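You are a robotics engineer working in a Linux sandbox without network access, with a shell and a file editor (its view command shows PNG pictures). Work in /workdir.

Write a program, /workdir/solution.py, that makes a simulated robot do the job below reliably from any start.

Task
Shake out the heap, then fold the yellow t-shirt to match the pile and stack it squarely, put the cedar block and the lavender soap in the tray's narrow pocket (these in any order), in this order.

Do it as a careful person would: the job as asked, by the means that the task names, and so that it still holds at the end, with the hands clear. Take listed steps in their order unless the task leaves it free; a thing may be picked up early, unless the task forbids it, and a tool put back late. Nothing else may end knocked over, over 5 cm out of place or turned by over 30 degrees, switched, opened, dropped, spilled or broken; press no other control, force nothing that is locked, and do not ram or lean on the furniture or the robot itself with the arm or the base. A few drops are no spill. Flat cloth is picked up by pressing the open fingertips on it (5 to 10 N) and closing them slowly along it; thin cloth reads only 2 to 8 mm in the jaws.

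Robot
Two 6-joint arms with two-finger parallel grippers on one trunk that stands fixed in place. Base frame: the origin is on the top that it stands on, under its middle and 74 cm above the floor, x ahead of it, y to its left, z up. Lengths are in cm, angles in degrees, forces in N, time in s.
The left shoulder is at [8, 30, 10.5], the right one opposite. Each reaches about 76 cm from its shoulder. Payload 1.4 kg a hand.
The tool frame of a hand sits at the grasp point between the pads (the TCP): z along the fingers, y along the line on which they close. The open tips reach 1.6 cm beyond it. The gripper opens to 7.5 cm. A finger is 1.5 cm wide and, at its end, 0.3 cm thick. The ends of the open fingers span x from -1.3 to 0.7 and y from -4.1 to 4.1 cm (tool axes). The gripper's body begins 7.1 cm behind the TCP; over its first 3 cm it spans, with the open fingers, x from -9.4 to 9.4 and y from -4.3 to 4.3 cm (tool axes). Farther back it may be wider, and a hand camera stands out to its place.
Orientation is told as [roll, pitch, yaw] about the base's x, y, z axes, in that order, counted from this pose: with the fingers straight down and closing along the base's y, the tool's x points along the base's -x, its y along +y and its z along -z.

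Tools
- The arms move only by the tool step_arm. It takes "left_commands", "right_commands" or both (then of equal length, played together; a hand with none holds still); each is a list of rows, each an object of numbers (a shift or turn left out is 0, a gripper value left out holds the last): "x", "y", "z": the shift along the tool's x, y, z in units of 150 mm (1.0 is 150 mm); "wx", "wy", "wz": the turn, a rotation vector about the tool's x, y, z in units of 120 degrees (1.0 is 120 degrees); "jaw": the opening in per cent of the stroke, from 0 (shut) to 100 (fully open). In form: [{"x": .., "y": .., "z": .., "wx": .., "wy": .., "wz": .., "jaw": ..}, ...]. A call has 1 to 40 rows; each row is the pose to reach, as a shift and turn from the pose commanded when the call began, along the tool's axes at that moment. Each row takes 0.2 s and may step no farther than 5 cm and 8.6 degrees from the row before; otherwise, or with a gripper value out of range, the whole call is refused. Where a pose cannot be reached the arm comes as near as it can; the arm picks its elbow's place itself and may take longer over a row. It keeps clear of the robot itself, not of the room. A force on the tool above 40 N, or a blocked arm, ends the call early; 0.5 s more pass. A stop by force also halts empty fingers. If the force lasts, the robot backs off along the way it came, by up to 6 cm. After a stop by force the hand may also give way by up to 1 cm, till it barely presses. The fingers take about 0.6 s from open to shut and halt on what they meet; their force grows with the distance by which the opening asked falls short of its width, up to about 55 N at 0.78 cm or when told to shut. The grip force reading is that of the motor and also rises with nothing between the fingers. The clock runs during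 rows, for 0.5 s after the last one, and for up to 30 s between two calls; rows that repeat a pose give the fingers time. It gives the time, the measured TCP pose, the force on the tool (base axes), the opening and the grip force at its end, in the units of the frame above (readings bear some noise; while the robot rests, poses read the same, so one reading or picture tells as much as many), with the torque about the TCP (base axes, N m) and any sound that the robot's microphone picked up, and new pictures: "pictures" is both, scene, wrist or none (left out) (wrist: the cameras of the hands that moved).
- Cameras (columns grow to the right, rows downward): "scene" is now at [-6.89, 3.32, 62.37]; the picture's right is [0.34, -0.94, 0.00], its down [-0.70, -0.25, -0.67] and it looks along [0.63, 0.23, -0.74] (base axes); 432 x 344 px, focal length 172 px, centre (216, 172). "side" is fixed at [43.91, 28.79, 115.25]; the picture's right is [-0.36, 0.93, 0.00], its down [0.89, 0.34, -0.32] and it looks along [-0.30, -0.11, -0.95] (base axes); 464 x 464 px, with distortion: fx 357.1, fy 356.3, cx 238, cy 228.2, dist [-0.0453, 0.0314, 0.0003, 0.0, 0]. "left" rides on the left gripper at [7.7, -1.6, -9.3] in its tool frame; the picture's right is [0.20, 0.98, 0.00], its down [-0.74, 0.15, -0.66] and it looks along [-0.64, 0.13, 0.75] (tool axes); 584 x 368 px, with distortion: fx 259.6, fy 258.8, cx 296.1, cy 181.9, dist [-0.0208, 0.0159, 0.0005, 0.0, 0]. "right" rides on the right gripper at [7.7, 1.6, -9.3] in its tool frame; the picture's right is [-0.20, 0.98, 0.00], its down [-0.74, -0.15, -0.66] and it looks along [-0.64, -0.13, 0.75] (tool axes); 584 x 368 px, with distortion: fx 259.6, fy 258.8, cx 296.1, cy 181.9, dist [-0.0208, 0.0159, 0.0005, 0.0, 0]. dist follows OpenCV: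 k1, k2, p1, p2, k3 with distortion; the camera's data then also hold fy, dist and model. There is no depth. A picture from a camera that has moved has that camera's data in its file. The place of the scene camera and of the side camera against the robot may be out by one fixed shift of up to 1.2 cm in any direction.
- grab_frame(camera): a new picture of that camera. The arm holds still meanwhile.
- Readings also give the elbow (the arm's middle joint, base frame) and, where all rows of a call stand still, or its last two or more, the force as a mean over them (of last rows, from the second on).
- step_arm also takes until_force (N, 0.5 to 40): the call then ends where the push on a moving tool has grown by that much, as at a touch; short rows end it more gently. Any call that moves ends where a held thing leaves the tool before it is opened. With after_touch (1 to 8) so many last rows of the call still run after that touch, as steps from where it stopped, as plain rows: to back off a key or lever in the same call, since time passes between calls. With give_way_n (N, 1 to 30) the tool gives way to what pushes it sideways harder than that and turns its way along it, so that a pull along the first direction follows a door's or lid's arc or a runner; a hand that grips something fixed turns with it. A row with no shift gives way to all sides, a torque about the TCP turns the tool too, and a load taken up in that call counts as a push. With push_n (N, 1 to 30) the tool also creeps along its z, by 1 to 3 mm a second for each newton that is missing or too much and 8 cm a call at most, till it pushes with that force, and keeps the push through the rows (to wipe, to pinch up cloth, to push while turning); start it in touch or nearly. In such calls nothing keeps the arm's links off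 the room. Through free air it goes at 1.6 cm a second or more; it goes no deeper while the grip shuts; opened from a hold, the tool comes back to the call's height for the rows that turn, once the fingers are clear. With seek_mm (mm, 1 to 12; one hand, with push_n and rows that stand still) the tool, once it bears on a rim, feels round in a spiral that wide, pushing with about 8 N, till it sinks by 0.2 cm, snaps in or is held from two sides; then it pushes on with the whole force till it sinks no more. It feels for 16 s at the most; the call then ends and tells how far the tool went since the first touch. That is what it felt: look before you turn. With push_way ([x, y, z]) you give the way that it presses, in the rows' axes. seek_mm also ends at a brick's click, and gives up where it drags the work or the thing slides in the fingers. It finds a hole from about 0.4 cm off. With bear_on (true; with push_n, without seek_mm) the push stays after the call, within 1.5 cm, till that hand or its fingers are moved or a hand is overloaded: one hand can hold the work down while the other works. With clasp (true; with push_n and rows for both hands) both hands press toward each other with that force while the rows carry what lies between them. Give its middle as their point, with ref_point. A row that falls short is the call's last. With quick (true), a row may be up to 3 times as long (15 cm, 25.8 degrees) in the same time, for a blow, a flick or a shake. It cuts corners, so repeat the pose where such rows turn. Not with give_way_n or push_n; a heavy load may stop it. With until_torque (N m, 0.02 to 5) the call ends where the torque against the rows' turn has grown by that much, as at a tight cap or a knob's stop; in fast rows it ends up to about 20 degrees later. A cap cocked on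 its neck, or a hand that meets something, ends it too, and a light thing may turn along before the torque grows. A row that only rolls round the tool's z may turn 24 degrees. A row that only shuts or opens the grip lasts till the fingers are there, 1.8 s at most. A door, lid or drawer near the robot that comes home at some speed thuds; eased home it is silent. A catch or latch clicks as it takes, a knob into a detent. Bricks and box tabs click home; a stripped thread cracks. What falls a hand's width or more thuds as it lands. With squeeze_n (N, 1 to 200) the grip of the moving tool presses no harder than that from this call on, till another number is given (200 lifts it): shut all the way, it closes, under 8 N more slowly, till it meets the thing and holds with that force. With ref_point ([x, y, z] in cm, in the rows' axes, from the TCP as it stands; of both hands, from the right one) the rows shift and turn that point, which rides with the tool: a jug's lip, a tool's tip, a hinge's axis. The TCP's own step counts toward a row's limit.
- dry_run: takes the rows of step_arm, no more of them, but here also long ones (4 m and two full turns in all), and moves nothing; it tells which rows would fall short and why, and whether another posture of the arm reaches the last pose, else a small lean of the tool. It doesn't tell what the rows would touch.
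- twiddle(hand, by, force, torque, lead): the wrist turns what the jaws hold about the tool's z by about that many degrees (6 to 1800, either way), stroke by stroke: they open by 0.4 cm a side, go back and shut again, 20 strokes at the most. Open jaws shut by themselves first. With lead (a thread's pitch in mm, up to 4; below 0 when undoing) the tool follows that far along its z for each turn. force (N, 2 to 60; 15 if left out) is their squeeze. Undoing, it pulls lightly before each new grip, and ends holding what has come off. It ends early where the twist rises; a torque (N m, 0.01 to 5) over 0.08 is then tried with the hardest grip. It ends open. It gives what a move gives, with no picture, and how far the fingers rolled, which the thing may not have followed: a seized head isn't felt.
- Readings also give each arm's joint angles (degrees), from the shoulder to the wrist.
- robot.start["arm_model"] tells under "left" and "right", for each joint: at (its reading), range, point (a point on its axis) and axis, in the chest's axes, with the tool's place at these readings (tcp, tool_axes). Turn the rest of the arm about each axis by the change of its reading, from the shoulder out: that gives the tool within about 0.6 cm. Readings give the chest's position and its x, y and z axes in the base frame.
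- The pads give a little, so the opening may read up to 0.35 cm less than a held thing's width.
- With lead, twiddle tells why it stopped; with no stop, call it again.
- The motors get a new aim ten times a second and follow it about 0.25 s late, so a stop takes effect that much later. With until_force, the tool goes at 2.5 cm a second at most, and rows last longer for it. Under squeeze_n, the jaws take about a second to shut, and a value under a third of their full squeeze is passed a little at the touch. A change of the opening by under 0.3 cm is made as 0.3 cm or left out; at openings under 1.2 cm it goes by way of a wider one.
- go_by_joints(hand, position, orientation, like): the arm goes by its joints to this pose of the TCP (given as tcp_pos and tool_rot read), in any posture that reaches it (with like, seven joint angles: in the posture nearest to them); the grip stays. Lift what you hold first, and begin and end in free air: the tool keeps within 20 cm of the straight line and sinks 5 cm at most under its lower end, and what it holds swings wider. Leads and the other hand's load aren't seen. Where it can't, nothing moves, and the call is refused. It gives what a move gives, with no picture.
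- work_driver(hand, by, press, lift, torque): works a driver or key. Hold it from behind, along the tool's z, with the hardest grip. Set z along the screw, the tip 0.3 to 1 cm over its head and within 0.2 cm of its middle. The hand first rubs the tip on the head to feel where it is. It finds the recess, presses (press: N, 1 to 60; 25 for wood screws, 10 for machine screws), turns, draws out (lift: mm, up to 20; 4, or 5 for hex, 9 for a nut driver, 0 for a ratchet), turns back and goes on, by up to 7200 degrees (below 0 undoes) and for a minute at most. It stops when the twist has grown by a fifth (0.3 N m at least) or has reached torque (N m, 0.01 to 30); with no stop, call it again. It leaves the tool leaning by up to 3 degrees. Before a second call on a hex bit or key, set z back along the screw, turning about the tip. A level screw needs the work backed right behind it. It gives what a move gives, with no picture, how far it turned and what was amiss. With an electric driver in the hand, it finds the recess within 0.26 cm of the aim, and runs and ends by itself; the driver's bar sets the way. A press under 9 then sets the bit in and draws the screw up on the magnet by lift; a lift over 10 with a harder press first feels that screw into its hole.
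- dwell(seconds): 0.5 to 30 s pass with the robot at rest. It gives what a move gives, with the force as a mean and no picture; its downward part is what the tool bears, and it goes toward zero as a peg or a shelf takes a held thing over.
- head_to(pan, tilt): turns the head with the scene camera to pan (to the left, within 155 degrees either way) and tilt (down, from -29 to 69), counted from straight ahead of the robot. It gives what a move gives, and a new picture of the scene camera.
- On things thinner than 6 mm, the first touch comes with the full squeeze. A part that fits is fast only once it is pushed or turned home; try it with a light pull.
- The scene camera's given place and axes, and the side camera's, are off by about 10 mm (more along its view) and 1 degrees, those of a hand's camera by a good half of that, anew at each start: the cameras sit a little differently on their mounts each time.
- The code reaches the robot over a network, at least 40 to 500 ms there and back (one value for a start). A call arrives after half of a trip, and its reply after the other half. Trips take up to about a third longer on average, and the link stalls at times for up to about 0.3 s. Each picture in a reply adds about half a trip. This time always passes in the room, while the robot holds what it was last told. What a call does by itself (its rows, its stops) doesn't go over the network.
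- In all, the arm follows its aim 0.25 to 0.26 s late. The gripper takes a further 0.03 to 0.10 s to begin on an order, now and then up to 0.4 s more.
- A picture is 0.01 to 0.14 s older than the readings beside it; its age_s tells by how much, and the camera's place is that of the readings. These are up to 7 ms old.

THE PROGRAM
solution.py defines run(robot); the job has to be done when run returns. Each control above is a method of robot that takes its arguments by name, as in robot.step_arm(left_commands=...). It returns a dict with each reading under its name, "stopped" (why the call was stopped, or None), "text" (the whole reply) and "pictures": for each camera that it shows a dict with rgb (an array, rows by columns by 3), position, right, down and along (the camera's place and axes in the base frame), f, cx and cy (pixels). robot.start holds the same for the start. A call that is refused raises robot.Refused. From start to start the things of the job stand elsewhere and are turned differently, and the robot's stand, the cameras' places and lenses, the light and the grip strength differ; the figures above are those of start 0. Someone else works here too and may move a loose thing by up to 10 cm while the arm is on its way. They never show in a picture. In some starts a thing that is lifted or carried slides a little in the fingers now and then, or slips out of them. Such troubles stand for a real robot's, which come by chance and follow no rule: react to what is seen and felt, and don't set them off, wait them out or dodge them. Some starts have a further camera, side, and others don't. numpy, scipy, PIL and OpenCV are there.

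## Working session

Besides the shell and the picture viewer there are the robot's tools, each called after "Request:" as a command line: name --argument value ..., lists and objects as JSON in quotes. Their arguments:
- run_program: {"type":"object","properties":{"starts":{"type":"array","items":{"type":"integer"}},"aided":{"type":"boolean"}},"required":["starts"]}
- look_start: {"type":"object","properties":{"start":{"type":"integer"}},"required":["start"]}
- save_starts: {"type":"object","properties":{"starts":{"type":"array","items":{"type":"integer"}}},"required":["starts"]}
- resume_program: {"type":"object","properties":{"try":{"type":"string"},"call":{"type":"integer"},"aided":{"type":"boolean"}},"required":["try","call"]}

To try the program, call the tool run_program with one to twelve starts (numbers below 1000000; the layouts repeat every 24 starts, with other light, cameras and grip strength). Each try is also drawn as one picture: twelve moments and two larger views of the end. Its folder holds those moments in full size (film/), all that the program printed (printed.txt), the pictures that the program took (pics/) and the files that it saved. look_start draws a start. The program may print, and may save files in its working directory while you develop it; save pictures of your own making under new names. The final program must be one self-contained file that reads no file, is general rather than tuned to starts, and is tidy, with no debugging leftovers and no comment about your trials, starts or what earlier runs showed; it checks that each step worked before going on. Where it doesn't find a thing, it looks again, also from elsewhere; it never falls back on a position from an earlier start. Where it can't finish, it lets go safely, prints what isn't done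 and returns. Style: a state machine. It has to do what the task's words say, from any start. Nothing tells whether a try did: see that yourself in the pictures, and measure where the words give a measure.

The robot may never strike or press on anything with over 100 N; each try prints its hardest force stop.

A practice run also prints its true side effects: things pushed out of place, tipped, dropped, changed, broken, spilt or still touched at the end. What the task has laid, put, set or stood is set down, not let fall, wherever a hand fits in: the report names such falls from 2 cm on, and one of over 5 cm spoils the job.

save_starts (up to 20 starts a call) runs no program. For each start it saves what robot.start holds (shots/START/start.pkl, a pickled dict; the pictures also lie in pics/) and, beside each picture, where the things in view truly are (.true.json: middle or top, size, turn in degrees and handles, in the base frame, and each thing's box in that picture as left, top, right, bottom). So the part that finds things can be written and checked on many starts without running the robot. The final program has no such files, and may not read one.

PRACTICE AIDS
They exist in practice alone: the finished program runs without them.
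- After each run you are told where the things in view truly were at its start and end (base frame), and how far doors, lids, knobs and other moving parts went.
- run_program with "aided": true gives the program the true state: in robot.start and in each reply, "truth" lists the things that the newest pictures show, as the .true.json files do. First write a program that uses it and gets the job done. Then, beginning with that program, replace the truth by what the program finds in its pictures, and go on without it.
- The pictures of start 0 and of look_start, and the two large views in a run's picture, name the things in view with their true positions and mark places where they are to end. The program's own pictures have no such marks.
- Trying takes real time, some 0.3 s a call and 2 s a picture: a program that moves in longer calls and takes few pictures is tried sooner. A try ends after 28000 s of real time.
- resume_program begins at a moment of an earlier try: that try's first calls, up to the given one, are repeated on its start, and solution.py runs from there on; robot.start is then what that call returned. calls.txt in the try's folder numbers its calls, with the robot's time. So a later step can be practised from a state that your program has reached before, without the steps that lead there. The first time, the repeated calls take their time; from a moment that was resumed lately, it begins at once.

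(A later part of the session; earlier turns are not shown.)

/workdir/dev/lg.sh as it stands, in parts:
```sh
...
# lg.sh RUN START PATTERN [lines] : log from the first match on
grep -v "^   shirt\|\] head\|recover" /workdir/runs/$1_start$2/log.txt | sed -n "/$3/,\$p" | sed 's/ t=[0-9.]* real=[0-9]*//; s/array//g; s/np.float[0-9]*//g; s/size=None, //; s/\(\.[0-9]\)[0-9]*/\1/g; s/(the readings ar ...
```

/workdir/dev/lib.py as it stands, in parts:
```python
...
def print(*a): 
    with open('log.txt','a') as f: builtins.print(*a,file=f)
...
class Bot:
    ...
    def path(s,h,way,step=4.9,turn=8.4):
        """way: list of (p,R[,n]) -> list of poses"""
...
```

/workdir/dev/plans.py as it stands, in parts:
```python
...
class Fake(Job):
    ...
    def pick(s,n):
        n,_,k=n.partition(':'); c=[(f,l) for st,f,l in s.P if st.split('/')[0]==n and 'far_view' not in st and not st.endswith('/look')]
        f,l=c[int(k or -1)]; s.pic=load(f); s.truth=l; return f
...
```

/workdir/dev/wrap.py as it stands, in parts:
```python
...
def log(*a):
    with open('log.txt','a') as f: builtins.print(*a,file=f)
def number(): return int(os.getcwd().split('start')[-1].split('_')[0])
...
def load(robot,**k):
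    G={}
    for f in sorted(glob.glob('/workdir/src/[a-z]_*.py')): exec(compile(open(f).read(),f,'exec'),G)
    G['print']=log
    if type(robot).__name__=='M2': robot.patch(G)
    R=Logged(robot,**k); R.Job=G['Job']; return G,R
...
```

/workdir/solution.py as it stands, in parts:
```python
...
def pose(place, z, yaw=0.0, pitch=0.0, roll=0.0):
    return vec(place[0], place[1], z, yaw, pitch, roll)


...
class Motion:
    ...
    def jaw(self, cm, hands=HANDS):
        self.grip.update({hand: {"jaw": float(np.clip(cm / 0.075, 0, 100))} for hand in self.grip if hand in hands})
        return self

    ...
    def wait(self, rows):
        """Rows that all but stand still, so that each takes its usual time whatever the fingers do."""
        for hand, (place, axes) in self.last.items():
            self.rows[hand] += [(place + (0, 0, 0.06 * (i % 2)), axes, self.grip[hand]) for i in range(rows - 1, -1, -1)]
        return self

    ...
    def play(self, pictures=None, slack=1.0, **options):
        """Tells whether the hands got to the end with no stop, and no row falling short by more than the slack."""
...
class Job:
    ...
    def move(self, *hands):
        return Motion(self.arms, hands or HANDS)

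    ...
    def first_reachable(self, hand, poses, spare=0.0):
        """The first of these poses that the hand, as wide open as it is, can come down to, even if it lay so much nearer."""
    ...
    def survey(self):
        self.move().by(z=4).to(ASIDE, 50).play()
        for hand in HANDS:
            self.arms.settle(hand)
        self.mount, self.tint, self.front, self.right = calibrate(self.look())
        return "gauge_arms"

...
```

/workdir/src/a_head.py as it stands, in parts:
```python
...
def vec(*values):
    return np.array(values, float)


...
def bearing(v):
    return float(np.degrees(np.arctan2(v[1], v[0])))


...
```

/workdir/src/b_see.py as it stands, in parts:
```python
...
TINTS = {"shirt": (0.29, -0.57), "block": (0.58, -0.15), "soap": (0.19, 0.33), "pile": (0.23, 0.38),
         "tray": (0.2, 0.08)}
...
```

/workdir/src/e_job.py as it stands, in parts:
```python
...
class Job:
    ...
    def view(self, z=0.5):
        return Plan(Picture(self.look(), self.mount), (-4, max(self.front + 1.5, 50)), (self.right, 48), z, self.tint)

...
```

View /workdir/out/a.png

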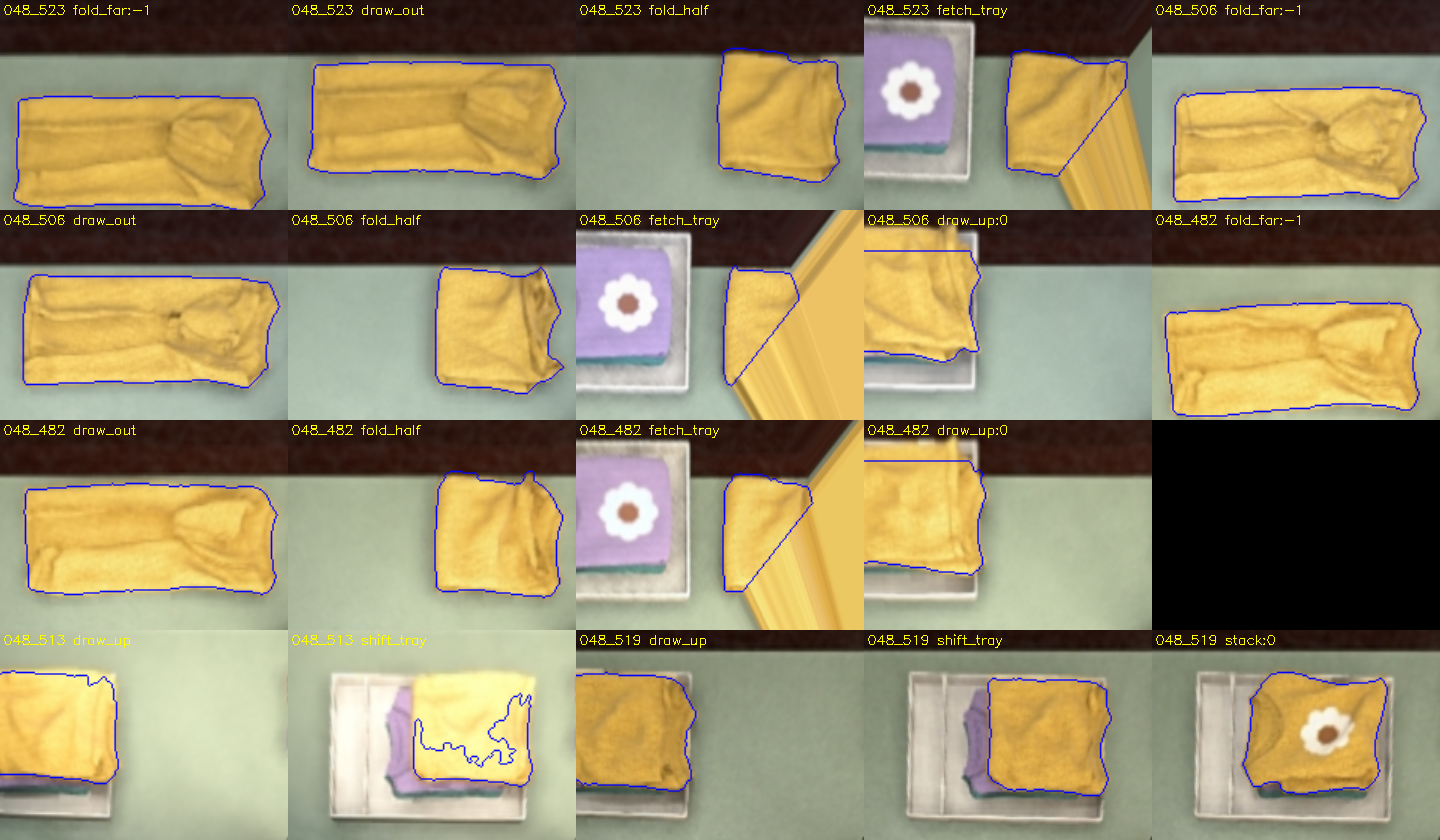

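```bash
cd /workdir/dev; for s in 523 506 482; do echo $s; grep -A1 "^half\|fold_half" ../runs/048_start$s/log.txt | grep -v "^--" | sed 's/\([0-9]\.[0-9]\)[0-9]\{3,\}/\1/g; s/array//g; s/ real=[0-9]*//; s/step //; s/fold_half.//' | cut -c1-200 | head -14; done; cat > /tmp/t.py <<'EOF'
import sys; sys.path.insert(0,'/workdir/dev')
from plans import *
j=Fake('048_513'); j.pick('shift_tray'); p=j.view(6.2); print(j.tint)
for x,y in [(21,-10),(25,-10),(30,-10),(35,-10),(36,-18),(28,8),(28,1),(22,8),(28,-28),(45,-25),(45,0)]:
    i=tuple(((vec(x,y)-p.origin)/p.cell).astype(int)); print((x,y),p.rgb[i].round(),p.red[i].round(2),p.blue[i].round(2),round(bearing((p.red[i],p.blue[i]))-bearing(TINTS['shirt'])))
print('clipped share in first view:')
out=[]
for d in sorted(glob.glob('/workdir/runs/04[01468]_start*')):
    S=sorted(glob.glob(d+'/pics/*_scene.png')); m=max((cv2.imread(f)[...,2]>=250).mean() for f in S[2:40:3])
    out.append((round(m,3),d.split('/')[-1]))
print(sorted(out)[::-1][:14])
EOF
python3 /tmp/t.py
```

```text
523
half -25.7 16.2 -0.3 {'left': ([33.0, 15.1  ]), 'right': ([17.9 , 15.8])} {'left': ([ 32.7, -20.0 ]), 'right': ([ 17.7, -20.8])}
   gap 2.2 row 13 own 4.7 row 1 of 22
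[97] pinch t=188.7 | r [15.9,17.9,3.0] [0,-29,19] F[0,2,5] o0.24 g52
[98] carry t=189.9 | r [16.1,17.2,3.8] [19,-28,15] F[1,4,1] o0.2 g52
   gap 2.3 row 11 own 6.3 row 0 of 20
[99] pinch t=194.9 | l [33.2,14.5,1.8] [-1,20,8] F[1,0,5] o0.31 g52
   gap 2.4 row 15 own 2.2 row 15 of 17
[100] follow/carry t=198.9 | l [31.9,-20.1,5.8] [-31,-7,-18] F[-4,6,-1] o0.31 g52 | r [17.4,-19.6,4.4] [4,-12,-4] F[-2,1,0] o0.2 g52
   gap 2.4 row 0 own -0.0 row 4 of 7
[101] release_flip t=201.0 | l [32.6,-22.4,7.6] [-35,-13,-18] F[-2,3,-2] o2.52 g0 | r [17.8,-22.5,7.9] [3,-11,-4] F[-1,1,-2] o2.52 g0
[102] release_flip/aside t=204.2 | l [24.1,42.7,14.8] [0,0,1] F[1,0,1] o2.52 g0 | r [23.8,-42.8,14.8] [0,0,4] F[0,1,-1] o2.52 g0
   shirt [[[22.5,-22.0,1.8],[29.7,-23.7,1.1],[23.7,-18.6,1.3],[29.0,-16.0,1.2]],'neck',[23.6,-24.0,0.2],'open',0.27,'top',4.1]
506
half -26.2 16.0 -0.5 {'left': ([32.9, 14.5]), 'right': ([17.5, 15.3])} {'left': ([ 32.7, -20.0]), 'right': ([ 17.2, -21.0])}
[87] pinch t=170.3 | r [17.0,14.5,1.9] [1,-29,16] F[-1,0,4] o0.27 g55
[88] carry t=171.5 | r [17.0,13.6,2.4] [19,-28,14] F[2,5,1] o0.27 g55
[89] pinch t=180.7 | l [33.6,14.7,2.1] [-1,20,13] F[1,-1,6] o0.67 g6
[90] pinch t=182.2 | l [33.3,14.8,2.7] [0,21,14] F[-2,0,-1] o0.25 g53
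[91] follow/carry t=186.1 | l [32.8,-18.3,5.0] [-30,-7,-15] F[-3,3,0] o0.25 g53 | r [16.7,-21.2,4.0] [4,-12,-7] F[0,1,3] o0.27 g55
   gap 5.0 row 3 own -0.5 row 4 of 7
[92] release_flip t=188.4 | l [33.3,-20.7,7.0] [-32,-10,-15] F[2,-5,0] o2.46 g0 | r [17.1,-23.5,7.6] [4,-11,-8] F[-2,1,-1] o2.48 g0
[93] release_flip/aside t=191.6 | l [24.6,42.1,14.6] [0,0,6] F[0,-1,-1] o2.46 g0 | r [24.2,-41.6,14.9] [0,0,-1] F[-1,2,-1] o2.48 g0
   shirt [[[20.0,-25.5,1.4],[28.8,-23.6,2.7],[21.3,-17.2,1.5],[26.7,-16.7,1.0]],'neck',[23.7,-24.1,0.2],'open',0.26,'top',5.3]
482
half -26.3 15.2 -0.2 {'left': ([32.6, 14.9]), 'right': ([17.9, 14.6])} {'left': ([ 33.1 , -19.6]), 'right': ([ 18.4, -20.0])}
[88] pinch t=175.2 | r [17.7,13.8,1.9] [1,-29,16] F[-2,0,6] o0.26 g55
[89] carry t=176.4 | r [17.6,13.2,2.3] [19,-28,14] F[1,4,-2] o0.24 g56
[90] pinch t=181.8 | l [33.2,15.2,2.3] [0,20,15] F[2,0,7] o0.27 g55
[91] follow/carry t=185.7 | l [33.0,-17.9,5.0] [-30,-7,-13] F[-4,6,-1] o0.27 g55 | r [18.1,-20.2,4.0] [4,-12,-7] F[0,0,2] o0.22 g55
   gap 3.7 row 4 own 0.3 row 4 of 7
[92] release_flip t=187.9 | l [33.5,-20.4,6.9] [-32,-9,-14] F[0,1,-2] o2.47 g0 | r [18.3,-22.5,7.5] [4,-11,-7] F[-1,0,-2] o2.52 g0
[93] release_flip/aside t=191.1 | l [24.6,41.8,14.8] [0,0,6] F[1,1,1] o2.47 g0 | r [24.3,-41.5,14.7] [0,0,-1] F[-1,2,-2] o2.52 g0
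   shirt [[[26.3,-20.3,1.7],[32.2,-21.6,4.7],[24.7,-18.2,1.5],[29.3,-18.6,1.4]],'neck',[24.5,-25.7,0.2],'open',0.27,'top',5.3]
[-0.06501712 -0.14094   ]
(21, -10) [254. 242. 146.] 0.11 -0.35 -9
(25, -10) [255. 253. 168.] 0.07 -0.26 -11
(30, -10) [255. 238. 142.] 0.13 -0.35 -6
(35, -10) [254. 251. 170.] 0.07 -0.24 -10
(36, -18) [255. 253. 171.] 0.07 -0.24 -10
(28, 8) [254. 245. 229.] 0.1 0.07 101
(28, 1) [205. 170. 207.] 0.24 0.33 116
(22, 8) [245. 236. 219.] 0.1 0.07 96
(28, -28) [163. 148. 156.] 0.16 0.19 113
(45, -25) [207. 213. 180.] 0.04 -0.02 32
(45, 0) [200. 208. 176.] 0.03 -0.02 25
clipped share in first view:
[(np.float64(0.104), '040_start290'), (np.float64(0.093), '044_start399'), (np.float64(0.087), '046_start461'), (np.float64(0.085), '046_start475'), (np.float64(0.079), '041_start383'), (np.float64(0.077), '044_start386'), (np.float64(0.071), '041_start338'), (np.float64(0.069), '044_start418'), (np.float64(0.064), '044_start401'), (np.float64(0.064), '044_start392'), (np.float64(0.059), '044_start426'), (np.float64(0.054), '041_start341'), (np.float64(0.053), '048_start494'), (np.float64(0.052), '048_start513')]
```

```bash
cd /workdir/dev; cp ../solution.py sol_048.py; cat > probe_base.py <<'EOF'
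import sys; sys.path.insert(0,'/workdir/dev')
from wrap import *
@safe
def run(robot):
    G,R=load(robot,side=False); job=G['Job'](robot); job.survey(); pose=G['pose']; k=number()//24%4
    G['print']=lambda *a:None; job.arms.robot=robot
    job.move('right').jaw(7.5).wait(4).play()
    P=[(14.6,-29.2),(13.5,-25),(13.5,-34),(16.5,-30),(19,-30),(11,-21),(11,-39),(8,-17),(4,-16),(8,-43),(3,-44),(15,-24),(15,-36),(12,-17),(7,-11),(17,-27)][k::4]
    for p in P:
        s=''
        for pitch in (0,15,-15,-28,-38):
            ok=[]
            for yaw in range(-150,151,30):
                try: job.first_reachable('right',[pose(p,1.9,yaw,pitch)]); ok.append(yaw)
                except G['Trouble']: pass
            s+=' | p%d %s'%(pitch,ok)
        log(p,s)
    log('done')
EOF
cp probe_base.py ../solution.py; grep -h "^take \|missed the" ../runs/04[01468]_start*/log.txt | grep -B1 -A1 missed | grep -v "^--" | cut -c1-40 | paste - - - | head -30
```

```text
take soap [ 26.5 -17.8] 66 [66.  0.  0.]	clear_area: the fingers missed the soap	take soap [ 24.6 -15. ] 66 [66.  0.  0.]
take soap [ 13.7 -18.6] 64 [-26. -15.   	clear_area: the fingers missed the soap	take soap [ 18.8 -26.3] 60 [-30.   0.   
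take block [28.3  3.3] 64 [-26.  15.   0	stow: the fingers missed the block	take block [25.3  3. ] 102 [12. 15.  0.]
take block [29.4  2.7] 76 [-14.  15.   0	stow: the fingers missed the block	take block [29.9  3. ] 82 [-8. 15.  0.]
take soap [ 24.7 -35. ] 6 [6. 0. 0.]	hand_over: the fingers missed the soap	take soap [ 16.8 -31. ] 4 [ 94. -15.   0
hand_over: the fingers missed the soap	take soap [ 16.8 -31. ] 4 [-56. -15.   0	hand_over: the fingers missed the soap
take soap [ 16.8 -30.9] 4 [-56. -15.   0	hand_over: the fingers missed the soap	take block [ 36.1 -16.7] 82 [82.  0.  0.
take soap [ 28.9 -13.6] 62 [62.  0.  0.]	clear_area: the fingers missed the soap	take soap [ 38.7 -14.3] 50 [50.  0.  0.]
take block [ 39.9 -34.9] 8 [8. 0. 0.]	hand_over: the fingers missed the block	take block [ 39.2 -30.5] 6 [6. 0. 0.]
take block [28.3  4.3] 88 [-2. 15.  0.]	stow: the fingers missed the block	take block [31.6 -2.1] 86 [-4. 15.  0.]
take block [ 40.3 -34.9] 6 [6. 0. 0.]	hand_over: the fingers missed the block	take block [ 35.5 -30.1] 6 [6. 0. 0.]
take block [ 37.9 -25.4] 110 [-70.   0. 	clear_area: the fingers missed the block	take block [ 45.5 -27.1] 104 [-76.   0. 
take block [ 36.8 -26.5] 88 [88.  0.  0.	clear_area: the fingers missed the block	take soap [ 27.1 -27.2] 80 [80.  0.  0.]
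take soap [ 22.7 -23.2] 102 [-78.   0.  	clear_area: the fingers missed the soap	take soap [ 32.1 -21. ] 102 [-78.   0.  
take block [ 32.  -19.8] 86 [86.  0.  0.	clear_area: the fingers missed the block	take block [ 28.2 -12.7] 84 [84.  0.  0.
take block [ 23.1 -14.5] 86 [86.  0.  0.	clear_area: the fingers missed the block	take block [ 21.2 -19.2] 88 [88.  0.  0.
take block [ 32.2 -18.3] 82 [82.  0.  0.	clear_area: the fingers missed the block	take block [ 41.9 -17.9] 82 [82.  0.  0.
take soap [ 30.3 -32.7] 2 [2. 0. 0.]	hand_over: the fingers missed the soap	take soap [ 25.3 -34.6] 0 [0. 0. 0.]
take block [ 40.1 -34.9] 8 [8. 0. 0.]	hand_over: the fingers missed the block	take block [ 37.5 -39.7] 4 [4. 0. 0.]
take block [ 37.  -23.9] 78 [78.  0.  0.	clear_area: the fingers missed the block	take soap [ 29.9 -27.4] 104 [-76.   0.  
take soap [ 21.3 -22.2] 112 [-68.   0.  	clear_area: the fingers missed the soap	take block [ 40.1 -34.7] 8 [8. 0. 0.]
take soap [ 22.6 -23.2] 102 [-78.   0.  	clear_area: the fingers missed the soap	take soap [ 28.2 -19.2] 102 [-78.   0.  
take soap [28.  4.] 86 [-4. 15.  0.]	stow: the fingers missed the soap	take soap [23.6 12.6] 90 [ 0. 15.  0.]
```

Request:
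run_program --starts '[0,24,48,72]' --aided true

```text
start 0: the program ran to its end; ended at 47 s after 191 calls; force stops 0; side effects: none; picture: runs/049_start0/film.png
truly, at the start (base frame, cm): yellow t-shirt middle [27.8, 14.9, 3.2], its own corners (two of the hem, then the upper outer ends) [[35.7, 15.4, 0.1], [28.5, 14.5, 0.1], [22.8, 24.7, 0.1], [33.3, 7.2, 0.1]], the middle of its top edge [19.4, 17.1, 0.5], 20% lying open; cedar block middle [36.3, -16.6, 1.0], turned 81.0 degrees; tray's narrow pocket top [16.3, 63.0, 0.4], turned 90.0 degrees; lavender soap middle [28.9, -13.7, 1.0], turned 62.0 degrees; folded t-shirt middle [33.9, 63.2, 3.6], turned 91.0 degrees; folded t-shirt middle [33.1, 63.1, 1.5], turned 89.0 degrees; drawer tray middle [30.5, 63.0, 1.3], turned 90.0 degrees
truly, at the end (base frame, cm): yellow t-shirt middle [27.8, 14.9, 3.2], its own corners (two of the hem, then the upper outer ends) [[35.7, 15.4, 0.1], [28.5, 14.5, 0.1], [22.8, 24.7, 0.1], [33.3, 7.2, 0.1]], the middle of its top edge [19.4, 17.1, 0.5], 20% lying open; cedar block middle [36.3, -16.6, 1.0], turned 81.0 degrees; tray's narrow pocket top [16.3, 63.0, 0.4], turned 90.0 degrees; lavender soap middle [28.9, -13.7, 1.0], turned 62.0 degrees; folded t-shirt middle [33.9, 63.2, 3.6], turned 91.0 degrees; drawer tray middle [30.5, 63.0, 1.3], turned 90.0 degrees; folded t-shirt middle [33.1, 63.1, 1.5], turned 89.0 degrees

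start 24: the program ran to its end; ended at 84 s after 182 calls; force stops 0; side effects: none; picture: runs/049_start24/film.png
truly, at the start (base frame, cm): yellow t-shirt middle [27.8, 14.9, 3.2], its own corners (two of the hem, then the upper outer ends) [[35.7, 15.4, 0.1], [28.5, 14.5, 0.1], [22.8, 24.7, 0.1], [33.3, 7.2, 0.1]], the middle of its top edge [19.4, 17.1, 0.5], 20% lying open; cedar block middle [36.3, -16.6, 1.0], turned 81.0 degrees; tray's narrow pocket top [16.3, 63.0, 0.4], turned 90.0 degrees; lavender soap middle [28.9, -13.7, 1.0], turned 62.0 degrees; folded t-shirt middle [33.9, 63.2, 3.6], turned 91.0 degrees; folded t-shirt middle [33.1, 63.1, 1.5], turned 89.0 degrees; drawer tray middle [30.5, 63.0, 1.3], turned 90.0 degrees
truly, at the end (base frame, cm): yellow t-shirt middle [27.8, 14.9, 3.2], its own corners (two of the hem, then the upper outer ends) [[35.7, 15.4, 0.1], [28.5, 14.5, 0.1], [22.8, 24.7, 0.1], [33.3, 7.2, 0.1]], the middle of its top edge [19.4, 17.1, 0.5], 20% lying open; cedar block middle [36.3, -16.6, 1.0], turned 81.0 degrees; tray's narrow pocket top [16.3, 63.0, 0.4], turned 90.0 degrees; lavender soap middle [28.9, -13.7, 1.0], turned 62.0 degrees; folded t-shirt middle [33.9, 63.2, 3.6], turned 91.0 degrees; drawer tray middle [30.5, 63.0, 1.3], turned 90.0 degrees; folded t-shirt middle [33.1, 63.1, 1.5], turned 89.0 degrees

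start 48: the program ran to its end; ended at 83 s after 171 calls; force stops 0; side effects: none; picture: runs/049_start48/film.png
truly, at the start (base frame, cm): yellow t-shirt middle [27.8, 14.9, 3.2], its own corners (two of the hem, then the upper outer ends) [[35.7, 15.4, 0.1], [28.5, 14.5, 0.1], [22.8, 24.7, 0.1], [33.3, 7.2, 0.1]], the middle of its top edge [19.4, 17.1, 0.5], 20% lying open; cedar block middle [36.3, -16.6, 1.0], turned 81.0 degrees; tray's narrow pocket top [16.3, 63.0, 0.4], turned 90.0 degrees; lavender soap middle [28.9, -13.7, 1.0], turned 62.0 degrees; folded t-shirt middle [33.9, 63.2, 3.6], turned 91.0 degrees; folded t-shirt middle [33.1, 63.1, 1.5], turned 89.0 degrees; drawer tray middle [30.5, 63.0, 1.3], turned 90.0 degrees
truly, at the end (base frame, cm): yellow t-shirt middle [27.8, 14.9, 3.2], its own corners (two of the hem, then the upper outer ends) [[35.7, 15.4, 0.1], [28.5, 14.5, 0.1], [22.8, 24.7, 0.1], [33.3, 7.2, 0.1]], the middle of its top edge [19.4, 17.1, 0.5], 20% lying open; cedar block middle [36.3, -16.6, 1.0], turned 81.0 degrees; tray's narrow pocket top [16.3, 63.0, 0.4], turned 90.0 degrees; lavender soap middle [28.9, -13.7, 1.0], turned 62.0 degrees; folded t-shirt middle [33.9, 63.2, 3.6], turned 91.0 degrees; drawer tray middle [30.5, 63.0, 1.3], turned 90.0 degrees; folded t-shirt middle [33.1, 63.1, 1.5], turned 89.0 degrees

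start 72: the program ran to its end; ended at 76 s after 192 calls; force stops 0; side effects: none; picture: runs/049_start72/film.png
truly, at the start (base frame, cm): yellow t-shirt middle [27.8, 14.9, 3.2], its own corners (two of the hem, then the upper outer ends) [[35.7, 15.4, 0.1], [28.5, 14.5, 0.1], [22.8, 24.7, 0.1], [33.3, 7.2, 0.1]], the middle of its top edge [19.4, 17.1, 0.5], 20% lying open; cedar block middle [36.3, -16.6, 1.0], turned 81.0 degrees; tray's narrow pocket top [16.3, 63.0, 0.4], turned 90.0 degrees; lavender soap middle [28.9, -13.7, 1.0], turned 62.0 degrees; folded t-shirt middle [33.9, 63.2, 3.6], turned 91.0 degrees; folded t-shirt middle [33.1, 63.1, 1.5], turned 89.0 degrees; drawer tray middle [30.5, 63.0, 1.3], turned 90.0 degrees
truly, at the end (base frame, cm): yellow t-shirt middle [27.8, 14.9, 3.2], its own corners (two of the hem, then the upper outer ends) [[35.7, 15.4, 0.1], [28.5, 14.5, 0.1], [22.8, 24.7, 0.1], [33.3, 7.2, 0.1]], the middle of its top edge [19.4, 17.1, 0.5], 20% lying open; cedar block middle [36.3, -16.6, 1.0], turned 81.0 degrees; tray's narrow pocket top [16.3, 63.0, 0.4], turned 90.0 degrees; lavender soap middle [28.9, -13.7, 1.0], turned 62.0 degrees; folded t-shirt middle [33.9, 63.2, 3.6], turned 91.0 degrees; drawer tray middle [30.5, 63.0, 1.3], turned 90.0 degrees; folded t-shirt middle [33.1, 63.1, 1.5], turned 89.0 degrees
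```

```bash
cd /workdir; ls; ls dev src; wc -l src/*
```

```text
dev
out
pics
runs
shots
solution.py
src
start0
dev:
G.py
__pycache__
body.py
build.py
bulk.py
cam.py
e_job_015.py
e_job_019.py
e_job_024.py
e_job_028.py
e_job_031.py
e_job_032.py
e_job_035.py
e_job_038.py
e_job_040.py
e_job_044.py
ed.py
errs.sh
exp009.py
exp017.py
exp019.py
exp_hand.py
exp_views.py
final.py
gapcheck.py
holes.pkl
kin.py
lg.sh
lib.py
limit.py
mock.py
mock2.py
mot.py
orth.py
ov.py
pics.py
plans.py
probe_base.py
probe_near.py
probe_sol.py
rec.pkl
sheet.py
shut.sh
sights.pkl
sol_048.py
states.py
strip.py
stub_main.py
t_cal.py
t_cal2.py
t_cal3.py
t_cal4.py
t_cal5.py
t_cal6.py
t_cal7.py
t_cal8.py
t_cal9.py
t_chk.py
t_chk2.py
t_fit.py
t_fold.py
t_fold2.py
t_gap.py
t_geo.py
t_grip.py
t_grip2.py
t_grip3.py
t_hand.py
t_heap.py
t_hold.py
t_lax.py
t_map.py
t_map2.py
t_map3.py
t_opt.py
t_opt2.py
t_opt3.py
t_opt4.py
t_opt5.py
t_probe.py
t_probe2.py
t_pull.py
t_s1.py
t_small.py
t_tip.py
t_tips.py
t_tray.py
t_two.py
t_views.py
t_wrist.py
timeline.py
variants.py
wrap.py
zoom.py

src:
a_head.py
b_see.py
c_shape.py
d_move.py
e_job.py
   45 src/a_head.py
  217 src/b_see.py
   73 src/c_shape.py
  260 src/d_move.py
  716 src/e_job.py
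 1311 total
```

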